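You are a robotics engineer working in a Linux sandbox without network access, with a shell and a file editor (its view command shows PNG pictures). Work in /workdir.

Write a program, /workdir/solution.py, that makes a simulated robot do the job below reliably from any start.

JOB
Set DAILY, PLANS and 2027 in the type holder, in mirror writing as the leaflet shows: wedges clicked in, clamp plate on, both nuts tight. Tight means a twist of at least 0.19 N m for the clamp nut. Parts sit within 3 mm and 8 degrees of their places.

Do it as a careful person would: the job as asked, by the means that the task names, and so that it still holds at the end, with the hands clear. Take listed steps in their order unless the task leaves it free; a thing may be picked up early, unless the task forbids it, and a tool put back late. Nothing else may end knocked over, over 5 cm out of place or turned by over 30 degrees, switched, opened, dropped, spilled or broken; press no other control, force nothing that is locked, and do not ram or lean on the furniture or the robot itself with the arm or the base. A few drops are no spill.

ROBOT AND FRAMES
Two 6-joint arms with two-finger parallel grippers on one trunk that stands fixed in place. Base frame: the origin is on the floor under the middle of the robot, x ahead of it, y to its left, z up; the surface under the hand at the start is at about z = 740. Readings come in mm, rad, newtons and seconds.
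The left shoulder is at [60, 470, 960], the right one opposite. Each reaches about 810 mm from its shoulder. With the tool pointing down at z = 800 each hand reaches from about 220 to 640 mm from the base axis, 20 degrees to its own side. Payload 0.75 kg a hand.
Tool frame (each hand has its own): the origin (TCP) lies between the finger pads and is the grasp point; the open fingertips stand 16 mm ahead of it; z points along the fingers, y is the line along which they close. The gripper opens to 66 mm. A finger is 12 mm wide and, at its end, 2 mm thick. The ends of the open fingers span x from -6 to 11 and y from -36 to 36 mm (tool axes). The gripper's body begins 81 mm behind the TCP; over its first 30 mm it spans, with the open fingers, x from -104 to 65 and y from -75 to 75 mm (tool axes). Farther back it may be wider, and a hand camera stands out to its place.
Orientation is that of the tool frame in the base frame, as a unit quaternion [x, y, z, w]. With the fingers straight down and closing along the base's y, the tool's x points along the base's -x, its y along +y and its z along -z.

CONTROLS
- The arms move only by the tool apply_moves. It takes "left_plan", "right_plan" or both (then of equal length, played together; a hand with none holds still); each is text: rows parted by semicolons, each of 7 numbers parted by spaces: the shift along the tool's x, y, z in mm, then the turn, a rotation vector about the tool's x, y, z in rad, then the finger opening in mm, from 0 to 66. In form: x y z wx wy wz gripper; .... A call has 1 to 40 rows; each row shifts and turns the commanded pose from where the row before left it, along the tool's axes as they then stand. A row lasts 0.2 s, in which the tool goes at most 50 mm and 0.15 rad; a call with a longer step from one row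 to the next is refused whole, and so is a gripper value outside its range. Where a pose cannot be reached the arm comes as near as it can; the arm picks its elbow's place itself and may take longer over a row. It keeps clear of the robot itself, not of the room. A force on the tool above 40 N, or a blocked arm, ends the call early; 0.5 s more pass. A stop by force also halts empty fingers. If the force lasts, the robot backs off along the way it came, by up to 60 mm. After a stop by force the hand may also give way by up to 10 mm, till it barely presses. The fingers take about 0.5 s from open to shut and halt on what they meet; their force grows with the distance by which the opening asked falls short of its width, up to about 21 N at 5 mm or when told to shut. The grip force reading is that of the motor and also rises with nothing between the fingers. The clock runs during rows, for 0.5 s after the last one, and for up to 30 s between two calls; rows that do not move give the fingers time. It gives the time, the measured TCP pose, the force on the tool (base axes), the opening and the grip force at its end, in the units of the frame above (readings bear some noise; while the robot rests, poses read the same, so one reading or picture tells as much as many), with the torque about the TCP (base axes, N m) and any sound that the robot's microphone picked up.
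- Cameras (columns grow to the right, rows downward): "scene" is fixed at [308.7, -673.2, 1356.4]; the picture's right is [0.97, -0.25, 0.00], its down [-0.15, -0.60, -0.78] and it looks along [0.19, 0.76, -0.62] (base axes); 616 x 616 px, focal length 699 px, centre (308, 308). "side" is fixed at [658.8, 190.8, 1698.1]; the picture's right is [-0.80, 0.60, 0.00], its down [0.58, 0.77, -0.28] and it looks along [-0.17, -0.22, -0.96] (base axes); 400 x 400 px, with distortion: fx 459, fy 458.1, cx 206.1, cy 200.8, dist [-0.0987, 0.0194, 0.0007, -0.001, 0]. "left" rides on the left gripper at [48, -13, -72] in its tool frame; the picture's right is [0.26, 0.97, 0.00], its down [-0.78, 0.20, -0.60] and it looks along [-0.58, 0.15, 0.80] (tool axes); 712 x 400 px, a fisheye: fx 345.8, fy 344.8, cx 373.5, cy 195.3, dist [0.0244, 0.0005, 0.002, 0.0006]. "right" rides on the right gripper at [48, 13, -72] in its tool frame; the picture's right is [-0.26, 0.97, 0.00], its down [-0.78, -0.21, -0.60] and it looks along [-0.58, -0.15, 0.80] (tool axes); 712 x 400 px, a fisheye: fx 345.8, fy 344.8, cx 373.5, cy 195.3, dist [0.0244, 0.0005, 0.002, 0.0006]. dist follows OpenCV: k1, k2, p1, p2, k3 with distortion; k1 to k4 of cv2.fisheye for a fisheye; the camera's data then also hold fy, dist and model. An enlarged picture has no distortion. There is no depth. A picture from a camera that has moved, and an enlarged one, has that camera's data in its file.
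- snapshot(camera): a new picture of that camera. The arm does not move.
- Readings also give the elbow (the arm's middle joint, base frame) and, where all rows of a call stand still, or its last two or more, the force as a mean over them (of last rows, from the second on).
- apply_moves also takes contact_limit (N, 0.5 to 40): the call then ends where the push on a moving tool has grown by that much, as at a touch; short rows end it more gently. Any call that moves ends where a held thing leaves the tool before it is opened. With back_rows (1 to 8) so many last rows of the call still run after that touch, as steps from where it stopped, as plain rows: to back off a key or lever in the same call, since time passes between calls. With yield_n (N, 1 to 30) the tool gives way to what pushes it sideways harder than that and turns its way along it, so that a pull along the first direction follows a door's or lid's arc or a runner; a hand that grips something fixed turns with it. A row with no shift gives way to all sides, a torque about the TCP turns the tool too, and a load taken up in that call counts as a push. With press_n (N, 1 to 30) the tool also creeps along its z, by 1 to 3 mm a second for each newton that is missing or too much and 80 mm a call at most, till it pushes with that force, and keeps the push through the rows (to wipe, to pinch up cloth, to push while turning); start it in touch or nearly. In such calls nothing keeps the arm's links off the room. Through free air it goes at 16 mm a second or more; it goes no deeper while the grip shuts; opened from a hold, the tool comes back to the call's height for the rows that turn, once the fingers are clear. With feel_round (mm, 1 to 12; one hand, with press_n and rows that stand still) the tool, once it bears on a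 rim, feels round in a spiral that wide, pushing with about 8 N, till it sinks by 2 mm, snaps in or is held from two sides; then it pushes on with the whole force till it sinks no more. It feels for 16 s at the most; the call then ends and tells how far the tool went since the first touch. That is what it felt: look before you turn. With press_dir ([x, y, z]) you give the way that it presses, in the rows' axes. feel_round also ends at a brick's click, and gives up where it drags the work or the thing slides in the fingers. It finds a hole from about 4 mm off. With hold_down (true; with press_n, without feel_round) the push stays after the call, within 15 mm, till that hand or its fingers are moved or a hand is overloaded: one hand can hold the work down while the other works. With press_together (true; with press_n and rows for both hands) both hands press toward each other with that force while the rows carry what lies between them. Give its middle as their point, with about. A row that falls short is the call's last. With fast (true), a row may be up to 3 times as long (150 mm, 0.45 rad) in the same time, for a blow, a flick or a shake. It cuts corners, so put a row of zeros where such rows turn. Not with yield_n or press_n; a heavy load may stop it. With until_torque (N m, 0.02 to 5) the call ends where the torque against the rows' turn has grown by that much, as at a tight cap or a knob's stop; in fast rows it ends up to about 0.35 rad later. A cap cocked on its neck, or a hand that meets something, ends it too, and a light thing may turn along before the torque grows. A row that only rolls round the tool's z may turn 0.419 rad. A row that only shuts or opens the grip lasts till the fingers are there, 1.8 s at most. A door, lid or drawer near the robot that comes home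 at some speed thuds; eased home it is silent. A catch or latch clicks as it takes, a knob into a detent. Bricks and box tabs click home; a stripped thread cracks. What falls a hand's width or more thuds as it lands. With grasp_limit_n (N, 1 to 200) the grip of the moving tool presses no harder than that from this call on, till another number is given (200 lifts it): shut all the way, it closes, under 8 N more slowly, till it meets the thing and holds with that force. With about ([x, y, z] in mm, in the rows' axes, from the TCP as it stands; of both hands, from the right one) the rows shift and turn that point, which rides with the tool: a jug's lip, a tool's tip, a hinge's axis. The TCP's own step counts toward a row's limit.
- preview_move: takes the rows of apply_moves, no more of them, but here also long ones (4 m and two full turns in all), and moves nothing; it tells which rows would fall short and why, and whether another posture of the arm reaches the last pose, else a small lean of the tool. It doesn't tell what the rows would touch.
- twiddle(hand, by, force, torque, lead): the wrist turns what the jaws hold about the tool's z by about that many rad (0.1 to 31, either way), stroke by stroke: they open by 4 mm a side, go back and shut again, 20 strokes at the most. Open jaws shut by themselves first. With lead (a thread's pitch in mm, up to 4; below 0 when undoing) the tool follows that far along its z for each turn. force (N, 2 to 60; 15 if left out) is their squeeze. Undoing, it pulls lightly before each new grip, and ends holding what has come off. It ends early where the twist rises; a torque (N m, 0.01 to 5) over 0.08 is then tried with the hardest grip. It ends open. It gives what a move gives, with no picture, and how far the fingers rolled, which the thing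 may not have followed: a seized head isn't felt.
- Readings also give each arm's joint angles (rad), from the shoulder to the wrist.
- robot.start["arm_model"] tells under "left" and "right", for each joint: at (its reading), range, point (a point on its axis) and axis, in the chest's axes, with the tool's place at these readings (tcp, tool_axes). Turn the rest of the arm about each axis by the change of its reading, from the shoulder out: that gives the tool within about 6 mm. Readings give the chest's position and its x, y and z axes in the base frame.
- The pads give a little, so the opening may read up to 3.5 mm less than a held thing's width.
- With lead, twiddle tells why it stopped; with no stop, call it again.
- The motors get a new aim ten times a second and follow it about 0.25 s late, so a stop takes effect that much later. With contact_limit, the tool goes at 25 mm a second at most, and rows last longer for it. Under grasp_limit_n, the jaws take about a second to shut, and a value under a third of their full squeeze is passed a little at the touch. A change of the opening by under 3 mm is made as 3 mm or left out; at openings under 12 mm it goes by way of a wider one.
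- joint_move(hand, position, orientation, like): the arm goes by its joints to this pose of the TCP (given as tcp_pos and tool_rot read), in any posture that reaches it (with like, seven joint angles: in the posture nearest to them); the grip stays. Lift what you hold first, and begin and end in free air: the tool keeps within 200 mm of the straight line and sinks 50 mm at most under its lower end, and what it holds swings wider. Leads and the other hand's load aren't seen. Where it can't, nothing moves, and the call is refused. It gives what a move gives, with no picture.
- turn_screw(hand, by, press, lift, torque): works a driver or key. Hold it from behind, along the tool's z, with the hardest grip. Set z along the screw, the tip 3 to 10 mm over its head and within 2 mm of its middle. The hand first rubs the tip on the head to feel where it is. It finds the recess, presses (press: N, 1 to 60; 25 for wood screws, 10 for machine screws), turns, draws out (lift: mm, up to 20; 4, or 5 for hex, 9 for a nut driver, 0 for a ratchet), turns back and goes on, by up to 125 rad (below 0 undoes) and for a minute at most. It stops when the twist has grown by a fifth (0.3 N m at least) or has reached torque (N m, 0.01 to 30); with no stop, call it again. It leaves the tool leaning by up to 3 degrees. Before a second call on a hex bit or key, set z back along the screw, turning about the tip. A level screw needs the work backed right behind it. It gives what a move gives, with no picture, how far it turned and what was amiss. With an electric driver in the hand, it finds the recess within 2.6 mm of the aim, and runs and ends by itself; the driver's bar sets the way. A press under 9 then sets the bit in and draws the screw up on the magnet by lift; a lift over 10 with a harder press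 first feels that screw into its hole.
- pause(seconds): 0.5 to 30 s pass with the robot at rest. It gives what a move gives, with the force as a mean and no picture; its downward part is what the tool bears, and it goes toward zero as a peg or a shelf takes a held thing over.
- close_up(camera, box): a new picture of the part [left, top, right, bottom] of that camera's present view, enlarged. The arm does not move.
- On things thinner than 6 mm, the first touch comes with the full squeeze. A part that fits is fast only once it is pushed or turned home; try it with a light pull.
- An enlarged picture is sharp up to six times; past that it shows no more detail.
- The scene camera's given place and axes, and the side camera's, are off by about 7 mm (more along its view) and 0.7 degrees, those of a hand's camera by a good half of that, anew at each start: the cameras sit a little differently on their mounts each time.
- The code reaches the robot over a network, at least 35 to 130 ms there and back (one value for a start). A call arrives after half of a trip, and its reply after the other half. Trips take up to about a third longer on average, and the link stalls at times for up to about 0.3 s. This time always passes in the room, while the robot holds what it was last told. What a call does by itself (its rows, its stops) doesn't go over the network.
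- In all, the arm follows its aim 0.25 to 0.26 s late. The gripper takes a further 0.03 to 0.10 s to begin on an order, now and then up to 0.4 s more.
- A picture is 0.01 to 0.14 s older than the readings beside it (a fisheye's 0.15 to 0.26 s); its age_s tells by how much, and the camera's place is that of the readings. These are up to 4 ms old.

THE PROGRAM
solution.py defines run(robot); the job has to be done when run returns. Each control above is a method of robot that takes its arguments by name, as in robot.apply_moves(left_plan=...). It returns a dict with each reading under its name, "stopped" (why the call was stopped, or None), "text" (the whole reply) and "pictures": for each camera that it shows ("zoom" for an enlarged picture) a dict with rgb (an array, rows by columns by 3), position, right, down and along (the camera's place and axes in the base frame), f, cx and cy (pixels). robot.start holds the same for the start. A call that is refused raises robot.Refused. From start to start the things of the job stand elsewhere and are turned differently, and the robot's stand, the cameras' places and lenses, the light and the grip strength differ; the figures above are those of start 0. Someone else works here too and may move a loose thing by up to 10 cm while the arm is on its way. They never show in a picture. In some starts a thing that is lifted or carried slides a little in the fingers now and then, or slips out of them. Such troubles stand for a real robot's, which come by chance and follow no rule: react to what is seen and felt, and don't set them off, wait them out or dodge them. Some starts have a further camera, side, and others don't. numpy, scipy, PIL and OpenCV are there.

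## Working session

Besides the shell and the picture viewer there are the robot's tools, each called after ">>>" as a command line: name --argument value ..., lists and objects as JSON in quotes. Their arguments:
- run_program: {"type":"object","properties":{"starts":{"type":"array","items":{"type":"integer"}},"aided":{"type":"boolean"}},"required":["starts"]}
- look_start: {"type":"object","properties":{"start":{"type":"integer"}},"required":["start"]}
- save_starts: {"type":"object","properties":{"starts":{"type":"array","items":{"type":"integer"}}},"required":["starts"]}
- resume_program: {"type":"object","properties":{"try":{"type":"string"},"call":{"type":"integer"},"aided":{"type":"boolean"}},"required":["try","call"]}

Start 0 reads:
t: 0.0
left_tcp_pos: [319.5, 152.4, 1056.9]
left_tool_rot: [0.001, 1.0, 0.008, -0.007]
left_contact_force: [-0.7, -0.4, 0.1]
left_moment: [-0.01, 0.0, -0.03]
left_opening: 66.0
left_gripper_force: 0.2
left_joint angles: [0.887, 0.188, 0.0, 1.339, 0.0, 1.635, 0.883]
left_elbow: [133.0, 381.1, 1243.9]
right_tcp_pos: [335.1, -110.2, 1022.3]
right_tool_rot: [-0.002, 1.0, -0.009, -0.007]
right_contact_force: [-1.0, -0.3, -0.3]
right_moment: [0.01, 0.0, 0.0]
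right_opening: 66.0
right_gripper_force: 0.1
right_joint angles: [0.918, 0.344, 0.0, 1.227, 0.0, 1.593, 0.913]
right_elbow: [155.9, -344.9, 1222.0]
chest position: [-0.2, -0.1, 960.1]
chest axes: [[1.0, 0.0, 0.0], [0.0, 1.0, 0.0], [0.0, 0.0, 1.0]]
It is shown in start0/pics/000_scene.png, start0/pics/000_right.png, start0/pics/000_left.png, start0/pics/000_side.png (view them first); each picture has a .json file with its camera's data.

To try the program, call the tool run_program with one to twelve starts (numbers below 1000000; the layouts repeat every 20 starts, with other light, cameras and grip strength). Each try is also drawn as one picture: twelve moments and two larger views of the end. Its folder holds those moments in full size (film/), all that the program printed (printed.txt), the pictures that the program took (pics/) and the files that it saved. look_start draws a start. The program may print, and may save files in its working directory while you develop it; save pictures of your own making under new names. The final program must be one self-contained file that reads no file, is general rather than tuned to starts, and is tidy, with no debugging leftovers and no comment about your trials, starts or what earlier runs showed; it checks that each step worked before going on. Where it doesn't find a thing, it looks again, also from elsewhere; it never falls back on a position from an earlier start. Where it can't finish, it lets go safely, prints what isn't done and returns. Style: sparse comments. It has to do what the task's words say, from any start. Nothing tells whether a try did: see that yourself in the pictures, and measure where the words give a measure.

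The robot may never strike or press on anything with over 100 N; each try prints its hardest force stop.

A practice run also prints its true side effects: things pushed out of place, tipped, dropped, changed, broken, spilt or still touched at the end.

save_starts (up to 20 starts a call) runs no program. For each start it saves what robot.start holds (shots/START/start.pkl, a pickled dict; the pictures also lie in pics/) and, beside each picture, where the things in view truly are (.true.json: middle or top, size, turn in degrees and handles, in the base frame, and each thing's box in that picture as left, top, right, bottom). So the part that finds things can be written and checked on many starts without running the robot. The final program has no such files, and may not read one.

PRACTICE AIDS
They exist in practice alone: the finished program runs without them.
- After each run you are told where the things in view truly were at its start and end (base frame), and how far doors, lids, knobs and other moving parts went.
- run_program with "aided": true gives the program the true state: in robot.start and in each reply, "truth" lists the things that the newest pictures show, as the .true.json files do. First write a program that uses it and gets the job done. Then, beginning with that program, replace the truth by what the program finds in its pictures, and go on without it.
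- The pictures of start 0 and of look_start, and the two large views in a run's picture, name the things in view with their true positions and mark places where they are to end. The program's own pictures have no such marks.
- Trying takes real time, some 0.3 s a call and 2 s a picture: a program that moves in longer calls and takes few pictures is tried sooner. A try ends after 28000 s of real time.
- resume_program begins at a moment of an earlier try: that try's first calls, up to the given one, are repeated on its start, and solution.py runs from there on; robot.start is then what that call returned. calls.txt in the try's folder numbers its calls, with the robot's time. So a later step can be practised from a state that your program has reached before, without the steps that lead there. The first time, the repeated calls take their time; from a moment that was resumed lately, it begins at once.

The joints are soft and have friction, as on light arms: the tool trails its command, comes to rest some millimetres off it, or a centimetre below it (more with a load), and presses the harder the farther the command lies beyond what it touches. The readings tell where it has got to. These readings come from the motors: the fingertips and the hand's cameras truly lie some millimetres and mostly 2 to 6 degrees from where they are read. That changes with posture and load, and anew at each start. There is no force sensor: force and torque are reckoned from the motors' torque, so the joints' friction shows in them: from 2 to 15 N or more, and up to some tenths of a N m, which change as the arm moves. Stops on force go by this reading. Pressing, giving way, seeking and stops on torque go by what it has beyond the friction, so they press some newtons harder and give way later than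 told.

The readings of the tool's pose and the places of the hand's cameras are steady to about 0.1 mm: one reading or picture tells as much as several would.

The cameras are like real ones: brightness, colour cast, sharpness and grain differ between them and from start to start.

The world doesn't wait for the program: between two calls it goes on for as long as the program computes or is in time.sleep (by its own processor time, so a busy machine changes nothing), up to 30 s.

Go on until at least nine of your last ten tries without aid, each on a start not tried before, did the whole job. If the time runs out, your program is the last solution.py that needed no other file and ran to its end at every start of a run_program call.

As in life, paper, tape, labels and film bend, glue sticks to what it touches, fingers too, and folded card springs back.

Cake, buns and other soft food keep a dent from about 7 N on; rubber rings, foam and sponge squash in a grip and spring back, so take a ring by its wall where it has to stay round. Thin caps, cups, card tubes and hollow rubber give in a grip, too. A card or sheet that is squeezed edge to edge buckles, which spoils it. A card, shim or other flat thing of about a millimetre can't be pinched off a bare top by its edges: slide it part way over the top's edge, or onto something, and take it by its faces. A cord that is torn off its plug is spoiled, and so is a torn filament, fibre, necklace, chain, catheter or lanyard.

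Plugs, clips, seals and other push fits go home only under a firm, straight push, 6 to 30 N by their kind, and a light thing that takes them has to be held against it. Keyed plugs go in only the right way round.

```bash
cd /workdir; ls -laR . | head -50; for f in start0/pics/*.json; do echo $f; cat $f; echo; done; nproc; free -g; python3 -V
```

```text
.:
total 16
drwxr-xr-x  4 agent agent 4096 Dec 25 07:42 .
drwxr-xr-x 22 root  root  4096 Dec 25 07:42 ..
drwxr-xr-x  2 agent agent 4096 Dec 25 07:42 pics
drwxr-xr-x  3 agent agent 4096 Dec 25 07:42 start0

./pics:
total 8
drwxr-xr-x 2 agent agent 4096 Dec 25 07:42 .
drwxr-xr-x 4 agent agent 4096 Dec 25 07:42 ..

./start0:
total 12
drwxr-xr-x 3 agent agent 4096 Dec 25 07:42 .
drwxr-xr-x 4 agent agent 4096 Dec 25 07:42 ..
drwxr-xr-x 2 agent agent 4096 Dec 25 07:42 pics

./start0/pics:
total 1548
drwxr-xr-x 2 agent agent   4096 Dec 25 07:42 .
drwxr-xr-x 3 agent agent   4096 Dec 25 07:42 ..
-rw-r--r-- 1 agent agent    270 Jan  1  1970 000_left.json
-rw-r--r-- 1 agent agent 392523 Jan  1  1970 000_left.png
-rw-r--r-- 1 agent agent    272 Jan  1  1970 000_right.json
-rw-r--r-- 1 agent agent 380012 Jan  1  1970 000_right.png
-rw-r--r-- 1 agent agent    196 Jan  1  1970 000_scene.json
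-rw-r--r-- 1 agent agent 532916 Jan  1  1970 000_scene.png
-rw-r--r-- 1 agent agent    274 Jan  1  1970 000_side.json
-rw-r--r-- 1 agent agent 246039 Jan  1  1970 000_side.png
start0/pics/000_left.json
{"position": [270.8, 138.2, 1130.3], "right": [-0.2534, 0.9672, 0.0203], "down": [0.7844, 0.1932, 0.5895], "along": [0.5662, 0.1653, -0.8076], "f": 345.8, "cx": 373.5, "cy": 195.3, "fy": 344.8, "dist": [0.0244, 0.0005, 0.002, 0.0006], "model": "fisheye", "age_s": 0.191}
start0/pics/000_right.json
{"position": [287.3, -96.7, 1095.5], "right": [0.2524, 0.9674, -0.0199], "down": [0.7846, -0.1926, 0.5894], "along": [0.5664, -0.1644, -0.8077], "f": 345.8, "cx": 373.5, "cy": 195.3, "fy": 344.8, "dist": [0.0244, 0.0005, 0.002, 0.0006], "model": "fisheye", "age_s": 0.222}
start0/pics/000_scene.json
{"position": [308.7, -673.2, 1356.4], "right": [0.9689, -0.2475, 0.0], "down": [-0.1545, -0.6046, -0.7814], "along": [0.1934, 0.757, -0.6241], "f": 699.4, "cx": 308.0, "cy": 308.0, "age_s": 0.107}
start0/pics/000_side.json
{"position": [658.8, 190.8, 1698.1], "right": [-0.8003, 0.5997, 0.0], "down": [0.5761, 0.7688, -0.2776], "along": [-0.1665, -0.2221, -0.9607], "f": 459.0, "cx": 206.1, "cy": 200.8, "fy": 458.1, "dist": [-0.0987, 0.0194, 0.0007, -0.001, 0], "model": "radial", "age_s": 0.095}
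2
               total        used        free      shared  buff/cache   available
Mem:               3           0           3           0           0           3
Swap:              0           0           0
Python 3.13.15
```

View /workdir/start0/pics/000_scene.png

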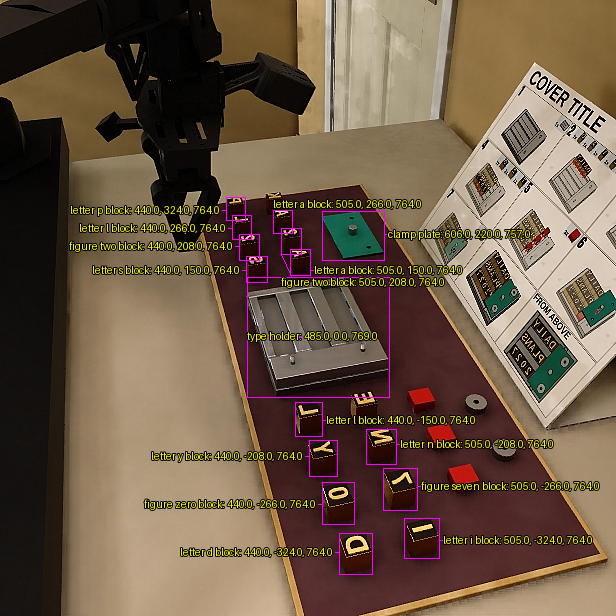

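View /workdir/start0/pics/000_right.png

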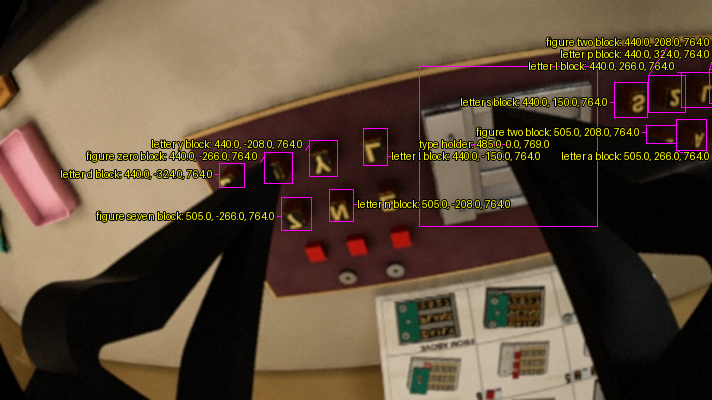

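View /workdir/start0/pics/000_left.png

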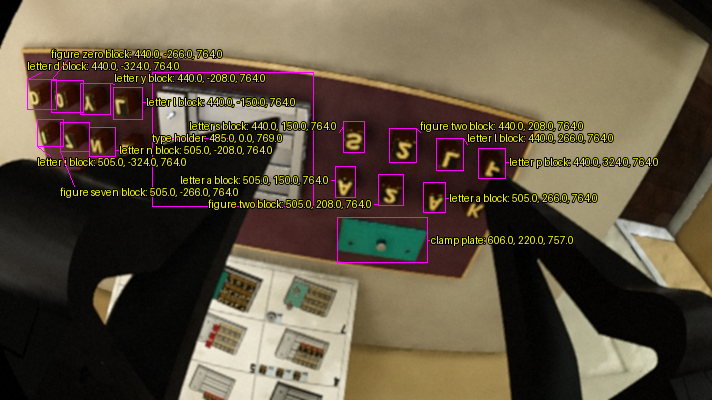

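View /workdir/start0/pics/000_side.png

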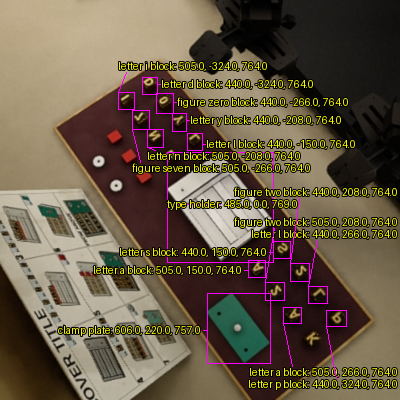

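>>> save_starts --starts '[0,1,2,3,4,5,6,7,8,9,10,11,12,13,14,15,16,17,18,19]'

```text
shots/0: start.pkl, pics/000_scene.true.json, pics/000_right.true.json, pics/000_left.true.json, pics/000_side.true.json
shots/1: start.pkl, pics/000_scene.true.json, pics/000_right.true.json, pics/000_left.true.json, pics/000_side.true.json
shots/2: start.pkl, pics/000_scene.true.json, pics/000_right.true.json, pics/000_left.true.json, pics/000_side.true.json
shots/3: start.pkl, pics/000_scene.true.json, pics/000_right.true.json, pics/000_left.true.json, pics/000_side.true.json
shots/4: start.pkl, pics/000_scene.true.json, pics/000_right.true.json, pics/000_left.true.json, pics/000_side.true.json
shots/5: start.pkl, pics/000_scene.true.json, pics/000_right.true.json, pics/000_left.true.json, pics/000_side.true.json
shots/6: start.pkl, pics/000_scene.true.json, pics/000_right.true.json, pics/000_left.true.json, pics/000_side.true.json
shots/7: start.pkl, pics/000_scene.true.json, pics/000_right.true.json, pics/000_left.true.json, pics/000_side.true.json
shots/8: start.pkl, pics/000_scene.true.json, pics/000_right.true.json, pics/000_left.true.json, pics/000_side.true.json
shots/9: start.pkl, pics/000_scene.true.json, pics/000_right.true.json, pics/000_left.true.json, pics/000_side.true.json
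shots/10: start.pkl, pics/000_scene.true.json, pics/000_right.true.json, pics/000_left.true.json, pics/000_side.true.json
shots/11: start.pkl, pics/000_scene.true.json, pics/000_right.true.json, pics/000_left.true.json, pics/000_side.true.json
shots/12: start.pkl, pics/000_scene.true.json, pics/000_right.true.json, pics/000_left.true.json, pics/000_side.true.json
shots/13: start.pkl, pics/000_scene.true.json, pics/000_right.true.json, pics/000_left.true.json, pics/000_side.true.json
shots/14: start.pkl, pics/000_scene.true.json, pics/000_right.true.json, pics/000_left.true.json, pics/000_side.true.json
shots/15: start.pkl, pics/000_scene.true.json, pics/000_right.true.json, pics/000_left.true.json, pics/000_side.true.json
shots/16: start.pkl, pics/000_scene.true.json, pics/000_right.true.json, pics/000_left.true.json, pics/000_side.true.json
shots/17: start.pkl, pics/000_scene.true.json, pics/000_right.true.json, pics/000_left.true.json, pics/000_side.true.json
shots/18: start.pkl, pics/000_scene.true.json, pics/000_right.true.json, pics/000_left.true.json, pics/000_side.true.json
shots/19: start.pkl, pics/000_scene.true.json, pics/000_right.true.json, pics/000_left.true.json, pics/000_side.true.json
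```

```bash
cd /workdir; ls shots/0 shots/0/pics; cat shots/0/pics/000_scene.true.json; echo; python3 -c "
import pickle
s=pickle.load(open('shots/0/start.pkl','rb'))
for k,v in s.items():
    if k=='pictures':
        for c,p in v.items(): print(c,{a:(b.shape if hasattr(b,'shape') and a=='rgb' else b) for a,b in p.items()})
    else: print(k,':',v)
"; pip list 2>/dev/null
```

```text
shots/0:
pics
start.pkl

shots/0/pics:
000_left.json
000_left.png
000_left.true.json
000_right.json
000_right.png
000_right.true.json
000_scene.json
000_scene.png
000_scene.true.json
000_side.json
000_side.png
000_side.true.json
{"time_s": 0.0, "things": [{"name": "type holder", "centre": [485.0, 0.0, 769.0], "size": [190.0, 140.0, 41.0], "yaw": -90.0, "tilt": 0, "foot_top_z": [749.0, 790.0], "box": [247, 277, 389, 397]}, {"name": "letter y block", "centre": [440.0, -208.0, 764.0], "size": [20.0, 25.0, 31.0], "yaw": -90.0, "tilt": 0, "foot_top_z": [749.0, 780.0], "box": [309, 440, 337, 476]}, {"name": "letter l block", "centre": [440.0, 266.0, 764.0], "size": [20.0, 25.0, 31.0], "yaw": -90.0, "tilt": 0, "foot_top_z": [749.0, 780.0], "box": [232, 215, 251, 239]}, {"name": "letter i block", "centre": [505.0, -324.0, 764.0], "size": [20.0, 25.0, 31.0], "yaw": -90.0, "tilt": 0, "foot_top_z": [749.0, 780.0], "box": [404, 518, 439, 558]}, {"name": "letter a block", "centre": [505.0, 150.0, 764.0], "size": [20.0, 25.0, 31.0], "yaw": -90.0, "tilt": 0, "foot_top_z": [749.0, 780.0], "box": [290, 249, 310, 275]}, {"name": "letter d block", "centre": [440.0, -324.0, 764.0], "size": [20.0, 25.0, 31.0], "yaw": -90.0, "tilt": 0, "foot_top_z": [749.0, 780.0], "box": [339, 533, 372, 574]}, {"name": "letter s block", "centre": [440.0, 150.0, 764.0], "size": [20.0, 25.0, 31.0], "yaw": -90.0, "tilt": 0, "foot_top_z":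 [749.0, 780.0], "box": [246, 256, 267, 282]}, {"name": "letter n block", "centre": [505.0, -208.0, 764.0], "size": [20.0, 25.0, 31.0], "yaw": -90.0, "tilt": 0, "foot_top_z": [749.0, 780.0], "box": [366, 429, 396, 464]}, {"name": "letter a block", "centre": [505.0, 266.0, 764.0], "size": [20.0, 25.0, 31.0], "yaw": -90.0, "tilt": 0, "foot_top_z": [749.0, 780.0], "box": [273, 210, 292, 233]}, {"name": "letter l block", "centre": [440.0, -150.0, 764.0], "size": [20.0, 25.0, 31.0], "yaw": -90.0, "tilt": 0, "foot_top_z": [749.0, 780.0], "box": [295, 402, 322, 436]}, {"name": "letter p block", "centre": [440.0, 324.0, 764.0], "size": [20.0, 25.0, 31.0], "yaw": -90.0, "tilt": 0, "foot_top_z": [749.0, 780.0], "box": [226, 197, 245, 220]}, {"name": "figure seven block", "centre": [505.0, -266.0, 764.0], "size": [25.0, 25.0, 31.0], "yaw": -90.0, "tilt": 0, "foot_top_z": [749.0, 780.0], "box": [383, 468, 417, 510]}, {"name": "figure two block", "centre": [505.0, 208.0, 764.0], "size": [25.0, 25.0, 31.0], "yaw": -90.0, "tilt": 0, "foot_top_z": [749.0, 780.0], "box": [281, 228, 301, 254]}, {"name": "figure zero block", "centre": [440.0, -266.0, 764.0], "size": [25.0, 25.0, 31.0], "yaw": -90.0, "tilt": 0, "foot_top_z": [749.0, 780.0], "box": [322, 482, 354, 524]}, {"name": "figure two block", "centre": [440.0, 208.0, 764.0], "size": [25.0, 25.0, 31.0], "yaw": -90.0, "tilt": 0, "foot_top_z": [749.0, 780.0], "box": [239, 234, 259, 260]}, {"name": "clamp plate", "centre": [606.0, 220.0, 757.0], "size": [64.0, 124.0, 16.0], "yaw": 0.0, "tilt": 0, "foot_top_z": [749.0, 765.0], "box": [322, 211, 384, 260]}]}
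stopped : None
text : t: 0.0
left_tcp_pos: [319.5, 152.4, 1056.9]
left_tool_rot: [0.001, 1.0, 0.008, -0.007]
left_contact_force: [-0.7, -0.4, 0.1]
left_moment: [-0.01, 0.0, -0.03]
left_opening: 66.0
left_gripper_force: 0.2
left_joint angles: [0.887, 0.188, 0.0, 1.339, 0.0, 1.635, 0.883]
left_elbow: [133.0, 381.1, 1243.9]
right_tcp_pos: [335.1, -110.2, 1022.3]
right_tool_rot: [-0.002, 1.0, -0.009, -0.007]
right_contact_force: [-1.0, -0.3, -0.3]
right_moment: [0.01, 0.0, 0.0]
right_opening: 66.0
right_gripper_force: 0.1
right_joint angles: [0.918, 0.344, 0.0, 1.227, 0.0, 1.593, 0.913]
right_elbow: [155.9, -344.9, 1222.0]
chest position: [-0.2, -0.1, 960.1]
chest axes: [[1.0, 0.0, 0.0], [0.0, 1.0, 0.0], [0.0, 0.0, 1.0]]
t : 0.0
left_tcp_pos : [319.5, 152.4, 1056.9]
left_tool_rot : [0.001, 1.0, 0.008, -0.007]
left_contact_force : [-0.7, -0.4, 0.1]
left_moment : [-0.01, 0.0, -0.03]
left_opening : 66.0
left_gripper_force : 0.2
left_joint angles : [0.887, 0.188, 0.0, 1.339, 0.0, 1.635, 0.883]
left_elbow : [133.0, 381.1, 1243.9]
right_tcp_pos : [335.1, -110.2, 1022.3]
right_tool_rot : [-0.002, 1.0, -0.009, -0.007]
right_contact_force : [-1.0, -0.3, -0.3]
right_moment : [0.01, 0.0, 0.0]
right_opening : 66.0
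right_gripper_force : 0.1
right_joint angles : [0.918, 0.344, 0.0, 1.227, 0.0, 1.593, 0.913]
right_elbow : [155.9, -344.9, 1222.0]
chest position : [-0.2, -0.1, 960.1]
chest axes : [[1.0, 0.0, 0.0], [0.0, 1.0, 0.0], [0.0, 0.0, 1.0]]
scene {'position': array([ 308.7, -673.2, 1356.4]), 'right': array([ 0.9689, -0.2475,  0.    ]), 'down': array([-0.1545, -0.6046, -0.7814]), 'along': array([ 0.1934,  0.757 , -0.6241]), 'f': 699.4, 'cx': 308.0, 'cy': 308.0, 'age_s': 0.107, 'rgb': (616, 616, 3)}
right {'position': array([ 287.3,  -96.7, 1095.5]), 'right': array([ 0.2524,  0.9674, -0.0199]), 'down': array([ 0.7846, -0.1926,  0.5894]), 'along': array([ 0.5664, -0.1644, -0.8077]), 'f': 345.8, 'cx': 373.5, 'cy': 195.3, 'fy': 344.8, 'dist': array([0.0244, 0.0005, 0.002 , 0.0006]), 'model': 'fisheye', 'age_s': 0.222, 'rgb': (400, 712, 3)}
left {'position': array([ 270.8,  138.2, 1130.3]), 'right': array([-0.2534,  0.9672,  0.0203]), 'down': array([0.7844, 0.1932, 0.5895]), 'along': array([ 0.5662,  0.1653, -0.8076]), 'f': 345.8, 'cx': 373.5, 'cy': 195.3, 'fy': 344.8, 'dist': array([0.0244, 0.0005, 0.002 , 0.0006]), 'model': 'fisheye', 'age_s': 0.191, 'rgb': (400, 712, 3)}
side {'position': array([ 658.8,  190.8, 1698.1]), 'right': array([-0.8003,  0.5997,  0.    ]), 'down': array([ 0.5761,  0.7688, -0.2776]), 'along': array([-0.1665, -0.2221, -0.9607]), 'f': 459.0, 'cx': 206.1, 'cy': 200.8, 'fy': 458.1, 'dist': array([-0.0987,  0.0194,  0.0007, -0.001 ,  0.    ]), 'model': 'radial', 'age_s': 0.095, 'rgb': (400, 400, 3)}
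arm_model : {'left': {'at': [0.88593, 0.18867, 0.0, 1.33867, 0.0007, 1.63607, 0.88314], 'range': [[-3.05433, 3.05433], [-1.81514, 1.22173], [0.0, 0.0], [0.03491, 3.10669], [-3.05433, 3.05433], [-1.8326, 2.19911], [-3.05433, 3.05433]], 'point': [[60.0, 470.0, -48.0], [60.0, 470.0, 0.0], [60.0, 470.0, 0.0], [132.6, 381.1, 283.5], [259.0, 226.4, 292.2], [322.2, 149.0, 296.6], [320.7, 150.7, 191.9]], 'axis': [[0.0, 0.0, -1.0], [0.7745, 0.6325, 0.0], [0.0, 0.0, 0.0], [0.7745, 0.6325, 0.0], [-0.6319, 0.7738, -0.0435], [0.7745, 0.6325, -0.0006], [0.0143, -0.0165, 0.9998]], 'slides': [False, False, False, False, False, False, False], 'tcp': [319.4, 152.3, 96.9], 'tool_axes': [[-0.9999, 0.002, 0.0135], [0.0022, 0.9999, 0.0165], [-0.0135, 0.0165, -0.9998]]}, 'right': {'at': [0.91769, 0.34435, 0.0, 1.22714, 0.00035, 1.59331, 0.91333], 'range': [[-3.05433, 3.05433], [-1.81514, 1.22173], [0.0, 0.0], [0.03491, 3.10669], [-3.05433, 3.05433], [-1.8326, 2.19911], [-3.05433, 3.05433]], 'point': [[60.0, -470.0, -48.1], [60.0, -470.0, 0.0], [60.0, -470.0, 0.0], [155.6, -345.1, 262.3], [277.1, -186.2, 262.2], [337.9, -106.8, 262.1], [336.4, -108.7, 157.4]], 'axis': [[0.0, 0.0, 1.0], [-0.7942, 0.6076, 0.0], [0.0, 0.0, 0.0], [-0.7942, 0.6076, 0.0], [0.6076, 0.7942, -0.0006], [-0.7942, 0.6076, 0.0004], [-0.0144, -0.0182, -0.9997]], 'slides': [False, False, False, False, False, False, False], 'tcp': [335.1, -110.4, 62.4], 'tool_axes': [[-0.9999, -0.0035, 0.0136], [-0.0037, 0.9998, -0.0181], [-0.0136, -0.0182, -0.9997]]}}
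```

```bash
cd /workdir; python3 -c "
import pickle,json,glob
for i in range(20):
    s=pickle.load(open(f'shots/{i}/start.pkl','rb'))
    th={}
    for f in glob.glob(f'shots/{i}/pics/*.true.json'):
        for t in json.load(open(f))['things']:
            th[(t['name'],tuple(t['centre']))]=t
    print('==',i,list(s['pictures']),s['left_tcp_pos'],s['right_tcp_pos'],s['chest position'],s['pictures']['scene']['position'],s['pictures']['scene']['rgb'].shape,s['pictures']['scene']['f'],s['pictures']['left']['rgb'].shape,s['pictures']['left']['f'], s['arm_model']['left']['point'][1])
    for k,t in sorted(th.items()):
        if i<4 or 'block' not in t['name']: print('   ',t['name'],t['centre'],t['size'],t['yaw'],t['foot_top_z'],{a:b for a,b in t.items() if a not in('name','centre','size','yaw','tilt','foot_top_z','box')})
"
python3 -c "
from PIL import Image
ims=[Image.open(f'/workdir/shots/{i}/pics/000_scene.png').resize((400,400)) for i in range(20)]
W=Image.new('RGB',(2000,1600))
for i,m in enumerate(ims): W.paste(m,(i%5*400,i//5*400))
W.save('/tmp/all.png')
Image.open('/workdir/shots/0/pics/000_scene.png').resize((1848,1848),Image.LANCZOS).save('/tmp/s0.png')
"; python3 -c "import numpy,scipy,cv2,PIL;print(numpy.__version__,scipy.__version__,cv2.__version__,PIL.__version__)"; python3 -c "import matplotlib"; which gcc g++; fc-list | head
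```

```text
== 0 ['scene', 'right', 'left', 'side'] [319.5, 152.4, 1056.9] [335.1, -110.2, 1022.3] [-0.2, -0.1, 960.1] [ 308.7 -673.2 1356.4] (616, 616, 3) 699.4 (400, 712, 3) 345.8 [60.0, 470.0, 0.0]
    clamp plate [606.0, 220.0, 757.0] [64.0, 124.0, 16.0] 0.0 [749.0, 765.0] {}
    figure seven block [505.0, -266.0, 764.0] [25.0, 25.0, 31.0] -90.0 [749.0, 780.0] {}
    figure two block [440.0, 208.0, 764.0] [25.0, 25.0, 31.0] -90.0 [749.0, 780.0] {}
    figure two block [505.0, 208.0, 764.0] [25.0, 25.0, 31.0] -90.0 [749.0, 780.0] {}
    figure zero block [440.0, -266.0, 764.0] [25.0, 25.0, 31.0] -90.0 [749.0, 780.0] {}
    letter a block [505.0, 150.0, 764.0] [20.0, 25.0, 31.0] -90.0 [749.0, 780.0] {}
    letter a block [505.0, 266.0, 764.0] [20.0, 25.0, 31.0] -90.0 [749.0, 780.0] {}
    letter d block [440.0, -324.0, 764.0] [20.0, 25.0, 31.0] -90.0 [749.0, 780.0] {}
    letter i block [505.0, -324.0, 764.0] [20.0, 25.0, 31.0] -90.0 [749.0, 780.0] {}
    letter l block [440.0, -150.0, 764.0] [20.0, 25.0, 31.0] -90.0 [749.0, 780.0] {}
    letter l block [440.0, 266.0, 764.0] [20.0, 25.0, 31.0] -90.0 [749.0, 780.0] {}
    letter n block [505.0, -208.0, 764.0] [20.0, 25.0, 31.0] -90.0 [749.0, 780.0] {}
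    letter p block [440.0, 324.0, 764.0] [20.0, 25.0, 31.0] -90.0 [749.0, 780.0] {}
    letter s block [440.0, 150.0, 764.0] [20.0, 25.0, 31.0] -90.0 [749.0, 780.0] {}
    letter y block [440.0, -208.0, 764.0] [20.0, 25.0, 31.0] -90.0 [749.0, 780.0] {}
    type holder [485.0, 0.0, 769.0] [190.0, 140.0, 41.0] -90.0 [749.0, 790.0] {}
== 1 ['scene', 'right', 'left', 'side'] [319.2, 153.1, 1020.5] [270.9, -100.2, 1067.4] [-0.0, -0.1, 960.1] [ 198.7 -580.7 1427.4] (616, 616, 3) 657.0 (400, 712, 3) 345.8 [60.0, 470.0, 0.0]
    clamp plate [606.0, 220.0, 757.0] [64.0, 124.0, 16.0] 0.0 [749.0, 765.0] {}
    figure seven block [505.0, -266.0, 764.0] [25.0, 25.0, 31.0] -90.0 [749.0, 780.0] {}
    figure two block [440.0, 208.0, 764.0] [25.0, 25.0, 31.0] -90.0 [749.0, 780.0] {}
    figure two block [505.0, 208.0, 764.0] [25.0, 25.0, 31.0] -90.0 [749.0, 780.0] {}
    figure zero block [440.0, -266.0, 764.0] [25.0, 25.0, 31.0] -90.0 [749.0, 780.0] {}
    letter a block [505.0, 150.0, 764.0] [20.0, 25.0, 31.0] -90.0 [749.0, 780.0] {}
    letter a block [505.0, 266.0, 764.0] [20.0, 25.0, 31.0] -90.0 [749.0, 780.0] {}
    letter d block [440.0, -324.0, 764.0] [20.0, 25.0, 31.0] -90.0 [749.0, 780.0] {}
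    letter i block [505.0, -324.0, 764.0] [20.0, 25.0, 31.0] -90.0 [749.0, 780.0] {}
    letter l block [440.0, -150.0, 764.0] [20.0, 25.0, 31.0] -90.0 [749.0, 780.0] {}
    letter l block [440.0, 266.0, 764.0] [20.0, 25.0, 31.0] -90.0 [749.0, 780.0] {}
    letter n block [505.0, -208.0, 764.0] [20.0, 25.0, 31.0] -90.0 [749.0, 780.0] {}
    letter p block [440.0, 324.0, 764.0] [20.0, 25.0, 31.0] -90.0 [749.0, 780.0] {}
    letter s block [440.0, 150.0, 764.0] [20.0, 25.0, 31.0] -90.0 [749.0, 780.0] {}
    letter y block [440.0, -208.0, 764.0] [20.0, 25.0, 31.0] -90.0 [749.0, 780.0] {}
    type holder [485.0, 0.0, 769.0] [190.0, 140.0, 41.0] -90.0 [749.0, 790.0] {}
== 2 ['scene', 'right', 'left', 'side'] [310.8, 170.9, 1091.2] [323.5, -141.0, 1016.1] [-0.1, -0.0, 960.1] [ 696.2 -528.7 1500.3] (616, 616, 3) 629.9 (400, 712, 3) 345.8 [60.0, 470.0, 0.0]
    clamp plate [602.0, 223.0, 757.0] [64.0, 124.0, 16.0] -1.0 [749.0, 765.0] {}
    figure seven block [492.0, -261.0, 764.0] [25.0, 25.0, 31.0] -91.0 [749.0, 780.0] {}
    figure two block [436.0, 215.0, 764.0] [25.0, 25.0, 31.0] -91.0 [749.0, 780.0] {}
    figure two block [501.0, 213.0, 764.0] [25.0, 25.0, 31.0] -91.0 [749.0, 780.0] {}
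    figure zero block [427.0, -259.0, 764.0] [25.0, 25.0, 31.0] -91.0 [749.0, 780.0] {}
    letter a block [500.0, 155.0, 764.0] [20.0, 25.0, 31.0] -91.0 [749.0, 780.0] {}
    letter a block [502.0, 271.0, 764.0] [20.0, 25.0, 31.0] -91.0 [749.0, 780.0] {}
    letter d block [426.0, -317.0, 764.0] [20.0, 25.0, 31.0] -91.0 [749.0, 780.0] {}
    letter i block [491.0, -319.0, 764.0] [20.0, 25.0, 31.0] -91.0 [749.0, 780.0] {}
    letter l block [429.0, -143.0, 764.0] [20.0, 25.0, 31.0] -91.0 [749.0, 780.0] {}
    letter l block [437.0, 273.0, 764.0] [20.0, 25.0, 31.0] -91.0 [749.0, 780.0] {}
    letter n block [493.0, -203.0, 764.0] [20.0, 25.0, 31.0] -91.0 [749.0, 780.0] {}
    letter p block [438.0, 331.0, 764.0] [20.0, 25.0, 31.0] -91.0 [749.0, 780.0] {}
    letter s block [435.0, 157.0, 764.0] [20.0, 25.0, 31.0] -91.0 [749.0, 780.0] {}
    letter y block [428.0, -201.0, 764.0] [20.0, 25.0, 31.0] -91.0 [749.0, 780.0] {}
    type holder [477.0, 6.0, 769.0] [190.0, 140.0, 41.0] -91.0 [749.0, 790.0] {}
== 3 ['scene', 'right', 'left', 'side'] [324.8, 141.2, 1058.7] [328.5, -127.2, 1000.8] [-0.1, -0.0, 960.0] [ 284.6 -585.5 1461.2] (616, 616, 3) 678.1 (400, 712, 3) 345.8 [60.0, 470.0, 0.0]
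    clamp plate [606.0, 220.0, 757.0] [64.0, 124.0, 16.0] 0.0 [749.0, 765.0] {}
    figure seven block [505.0, -266.0, 764.0] [25.0, 25.0, 31.0] -90.0 [749.0, 780.0] {}
    figure two block [440.0, 208.0, 764.0] [25.0, 25.0, 31.0] -90.0 [749.0, 780.0] {}
    figure two block [505.0, 208.0, 764.0] [25.0, 25.0, 31.0] -90.0 [749.0, 780.0] {}
    figure zero block [440.0, -266.0, 764.0] [25.0, 25.0, 31.0] -90.0 [749.0, 780.0] {}
    letter a block [505.0, 150.0, 764.0] [20.0, 25.0, 31.0] -90.0 [749.0, 780.0] {}
    letter a block [505.0, 266.0, 764.0] [20.0, 25.0, 31.0] -90.0 [749.0, 780.0] {}
    letter d block [440.0, -324.0, 764.0] [20.0, 25.0, 31.0] -90.0 [749.0, 780.0] {}
    letter i block [505.0, -324.0, 764.0] [20.0, 25.0, 31.0] -90.0 [749.0, 780.0] {}
    letter l block [440.0, -150.0, 764.0] [20.0, 25.0, 31.0] -90.0 [749.0, 780.0] {}
    letter l block [440.0, 266.0, 764.0] [20.0, 25.0, 31.0] -90.0 [749.0, 780.0] {}
    letter n block [505.0, -208.0, 764.0] [20.0, 25.0, 31.0] -90.0 [749.0, 780.0] {}
    letter p block [440.0, 324.0, 764.0] [20.0, 25.0, 31.0] -90.0 [749.0, 780.0] {}
    letter s block [440.0, 150.0, 764.0] [20.0, 25.0, 31.0] -90.0 [749.0, 780.0] {}
    letter y block [440.0, -208.0, 764.0] [20.0, 25.0, 31.0] -90.0 [749.0, 780.0] {}
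    type holder [485.0, 0.0, 769.0] [190.0, 140.0, 41.0] -90.0 [749.0, 790.0] {}
== 4 ['scene', 'right', 'left', 'side'] [326.8, 135.5, 1035.8] [276.0, -83.5, 1045.7] [-0.1, -0.0, 959.9] [ 319.7 -593.5 1464.9] (616, 616, 3) 659.2 (400, 712, 3) 345.8 [60.0, 470.0, 0.0]
    clamp plate [606.0, 220.0, 757.0] [64.0, 124.0, 16.0] 0.0 [749.0, 765.0] {}
    type holder [485.0, 0.0, 769.0] [190.0, 140.0, 41.0] -90.0 [749.0, 790.0] {}
== 5 ['scene', 'right', 'left', 'side'] [404.4, 203.2, 988.1] [269.0, -106.3, 1078.6] [0.0, -0.1, 959.9] [ 299.  -623.6 1423.8] (616, 616, 3) 682.4 (400, 712, 3) 345.8 [60.0, 470.0, 0.0]
    clamp plate [606.0, 220.0, 757.0] [64.0, 124.0, 16.0] 0.0 [749.0, 765.0] {}
    type holder [485.0, 0.0, 769.0] [190.0, 140.0, 41.0] -90.0 [749.0, 790.0] {}
== 6 ['scene', 'right', 'left', 'side'] [356.4, 218.2, 1011.7] [276.5, -82.9, 1067.3] [0.2, 0.1, 960.0] [ 308.6 -623.  1425.4] (616, 616, 3) 647.1 (400, 712, 3) 345.8 [60.0, 470.0, 0.0]
    clamp plate [606.0, 220.0, 757.0] [64.0, 124.0, 16.0] 0.0 [749.0, 765.0] {}
    type holder [485.0, 0.0, 769.0] [190.0, 140.0, 41.0] -90.0 [749.0, 790.0] {}
== 7 ['scene', 'right', 'left', 'side'] [357.3, 216.8, 1049.7] [386.6, -154.6, 961.2] [0.2, -0.0, 959.9] [ 802.   537.1 1441.3] (616, 616, 3) 705.9 (400, 712, 3) 345.8 [60.0, 470.0, 0.0]
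    clamp plate [606.0, 220.0, 757.0] [64.0, 124.0, 16.0] 0.0 [749.0, 765.0] {}
    type holder [485.0, 0.0, 769.0] [190.0, 140.0, 41.0] -90.0 [749.0, 790.0] {}
== 8 ['scene', 'right', 'left', 'side'] [369.3, 196.0, 1009.2] [329.2, -127.1, 1012.5] [0.1, 0.1, 960.1] [ 734.1  548.  1471.4] (616, 616, 3) 654.4 (400, 712, 3) 345.8 [60.0, 470.0, 0.0]
    clamp plate [606.0, 220.0, 757.0] [64.0, 124.0, 16.0] 0.0 [749.0, 765.0] {}
    type holder [485.0, 0.0, 769.0] [190.0, 140.0, 41.0] -90.0 [749.0, 790.0] {}
== 9 ['scene', 'right', 'left', 'side'] [327.7, 132.0, 994.5] [341.1, -699.5, 1042.2] [0.0, -0.1, 960.0] [ 137.6 -787.4 1644.8] (616, 616, 3) 846.2 (400, 712, 3) 345.8 [60.0, 470.0, 0.0]
    clamp plate [602.0, 222.0, 757.0] [64.0, 124.0, 16.0] 0.0 [749.0, 765.0] {}
    type holder [479.0, 3.0, 769.0] [190.0, 140.0, 41.0] -90.0 [749.0, 790.0] {}
== 10 ['scene', 'right', 'left', 'side'] [271.1, 103.3, 1068.8] [337.6, -704.1, 1047.4] [0.1, 0.0, 959.8] [  39.1 -662.3 1681.1] (616, 616, 3) 846.2 (400, 712, 3) 345.8 [60.0, 470.0, 0.0]
    clamp plate [606.0, 214.0, 757.0] [64.0, 124.0, 16.0] -1.0 [749.0, 765.0] {}
    type holder [483.0, -5.0, 769.0] [190.0, 140.0, 41.0] -91.0 [749.0, 790.0] {}
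== 11 ['scene', 'right', 'left', 'side'] [321.2, 148.2, 1008.1] [413.4, -769.4, 981.1] [-0.1, 0.1, 960.0] [ 199.8  404.8 1684.3] (616, 616, 3) 799.2 (400, 712, 3) 345.8 [60.0, 470.0, 0.0]
    clamp plate [601.0, 214.0, 757.0] [64.0, 124.0, 16.0] 0.0 [749.0, 765.0] {}
    type holder [479.0, -5.0, 769.0] [190.0, 140.0, 41.0] -90.0 [749.0, 790.0] {}
== 12 ['scene', 'right', 'left', 'side'] [358.0, 214.6, 1027.0] [334.1, -112.5, 990.5] [0.0, -0.2, 960.2] [ 376.1  671.6 1417.7] (616, 616, 3) 645.7 (400, 712, 3) 345.8 [60.0, 470.0, 0.0]
    clamp plate [598.0, 210.0, 757.0] [64.0, 124.0, 16.0] 1.0 [749.0, 765.0] {}
    type holder [480.0, -11.0, 769.0] [190.0, 140.0, 41.0] -89.0 [749.0, 790.0] {}
== 13 ['scene', 'right', 'left', 'side'] [317.1, 157.1, 1064.5] [320.7, -148.4, 1042.9] [-0.2, -0.0, 960.0] [ 133.1  624.4 1328.5] (616, 616, 3) 732.4 (400, 712, 3) 345.8 [60.0, 470.0, 0.0]
    clamp plate [594.0, 216.0, 757.0] [64.0, 124.0, 16.0] 1.0 [749.0, 765.0] {}
    type holder [475.0, -5.0, 769.0] [190.0, 140.0, 41.0] -89.0 [749.0, 790.0] {}
== 14 ['scene', 'right', 'left', 'side'] [309.5, 172.4, 1092.4] [329.1, -126.9, 1013.8] [-0.1, 0.2, 960.0] [ 279.3  605.7 1423.6] (616, 616, 3) 697.6 (400, 712, 3) 345.8 [60.0, 470.0, 0.0]
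    clamp plate [597.0, 210.0, 757.0] [64.0, 124.0, 16.0] 1.0 [749.0, 765.0] {}
    type holder [481.0, -13.0, 769.0] [190.0, 140.0, 41.0] -89.0 [749.0, 790.0] {}
== 15 ['scene', 'right', 'left', 'side'] [265.0, 118.5, 1088.3] [320.9, -148.7, 1062.5] [-0.0, 0.1, 959.8] [ 182.9  549.1 1454.4] (616, 616, 3) 715.4 (400, 712, 3) 345.8 [60.0, 470.0, 0.0]
    clamp plate [606.0, 220.0, 757.0] [64.0, 124.0, 16.0] 0.0 [749.0, 765.0] {}
    type holder [485.0, 0.0, 769.0] [190.0, 140.0, 41.0] -90.0 [749.0, 790.0] {}
== 16 ['scene', 'right', 'left', 'side'] [361.9, 209.1, 1015.9] [278.8, -74.5, 1085.0] [-0.0, -0.0, 960.1] [ 261.2 -505.4 1534.2] (616, 616, 3) 677.0 (400, 712, 3) 345.8 [60.0, 470.0, 0.0]
    clamp plate [606.0, 220.0, 757.0] [64.0, 124.0, 16.0] 0.0 [749.0, 765.0] {}
    type holder [485.0, 0.0, 769.0] [190.0, 140.0, 41.0] -90.0 [749.0, 790.0] {}
== 17 ['scene', 'right', 'left', 'side'] [315.0, 162.0, 1063.8] [321.0, -147.3, 1046.3] [0.0, 0.0, 960.0] [ 290.5 -681.1 1354.4] (616, 616, 3) 710.8 (400, 712, 3) 345.8 [60.0, 470.0, 0.0]
    clamp plate [597.0, 209.0, 757.0] [64.0, 124.0, 16.0] -1.0 [749.0, 765.0] {}
    type holder [473.0, -9.0, 769.0] [190.0, 140.0, 41.0] -91.0 [749.0, 790.0] {}
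== 18 ['scene', 'right', 'left', 'side'] [325.3, 137.6, 1000.1] [328.5, -128.4, 989.6] [-0.1, -0.2, 960.0] [ 121.6 -664.2 1335.6] (616, 616, 3) 769.7 (400, 712, 3) 345.8 [60.0, 470.0, 0.0]
    clamp plate [606.0, 203.0, 757.0] [64.0, 124.0, 16.0] -2.0 [749.0, 765.0] {}
    type holder [477.0, -13.0, 769.0] [190.0, 140.0, 41.0] -92.0 [749.0, 790.0] {}
== 19 ['scene', 'right', 'left', 'side'] [389.5, 150.2, 961.8] [321.0, -147.5, 1004.5] [-0.0, 0.0, 960.1] [ 700.9  449.4 1567.2] (616, 616, 3) 637.1 (400, 712, 3) 345.8 [60.0, 470.0, 0.0]
    clamp plate [593.0, 218.0, 757.0] [64.0, 124.0, 16.0] 0.0 [749.0, 765.0] {}
    type holder [473.0, -2.0, 769.0] [190.0, 140.0, 41.0] -90.0 [749.0, 790.0] {}
2.3.5 1.16.1 4.12.0 12.3.0Traceback (most recent call last):
  File "<string>", line 1, in <module>
    import matplotlib
ModuleNotFoundError: No module named 'matplotlib'
which: no gcc in (/usr/local/sbin:/usr/local/bin:/usr/sbin:/usr/bin:/sbin:/bin)
which: no g++ in (/usr/local/sbin:/usr/local/bin:/usr/sbin:/usr/bin:/sbin:/bin)
bash: fc-list: command not found
```

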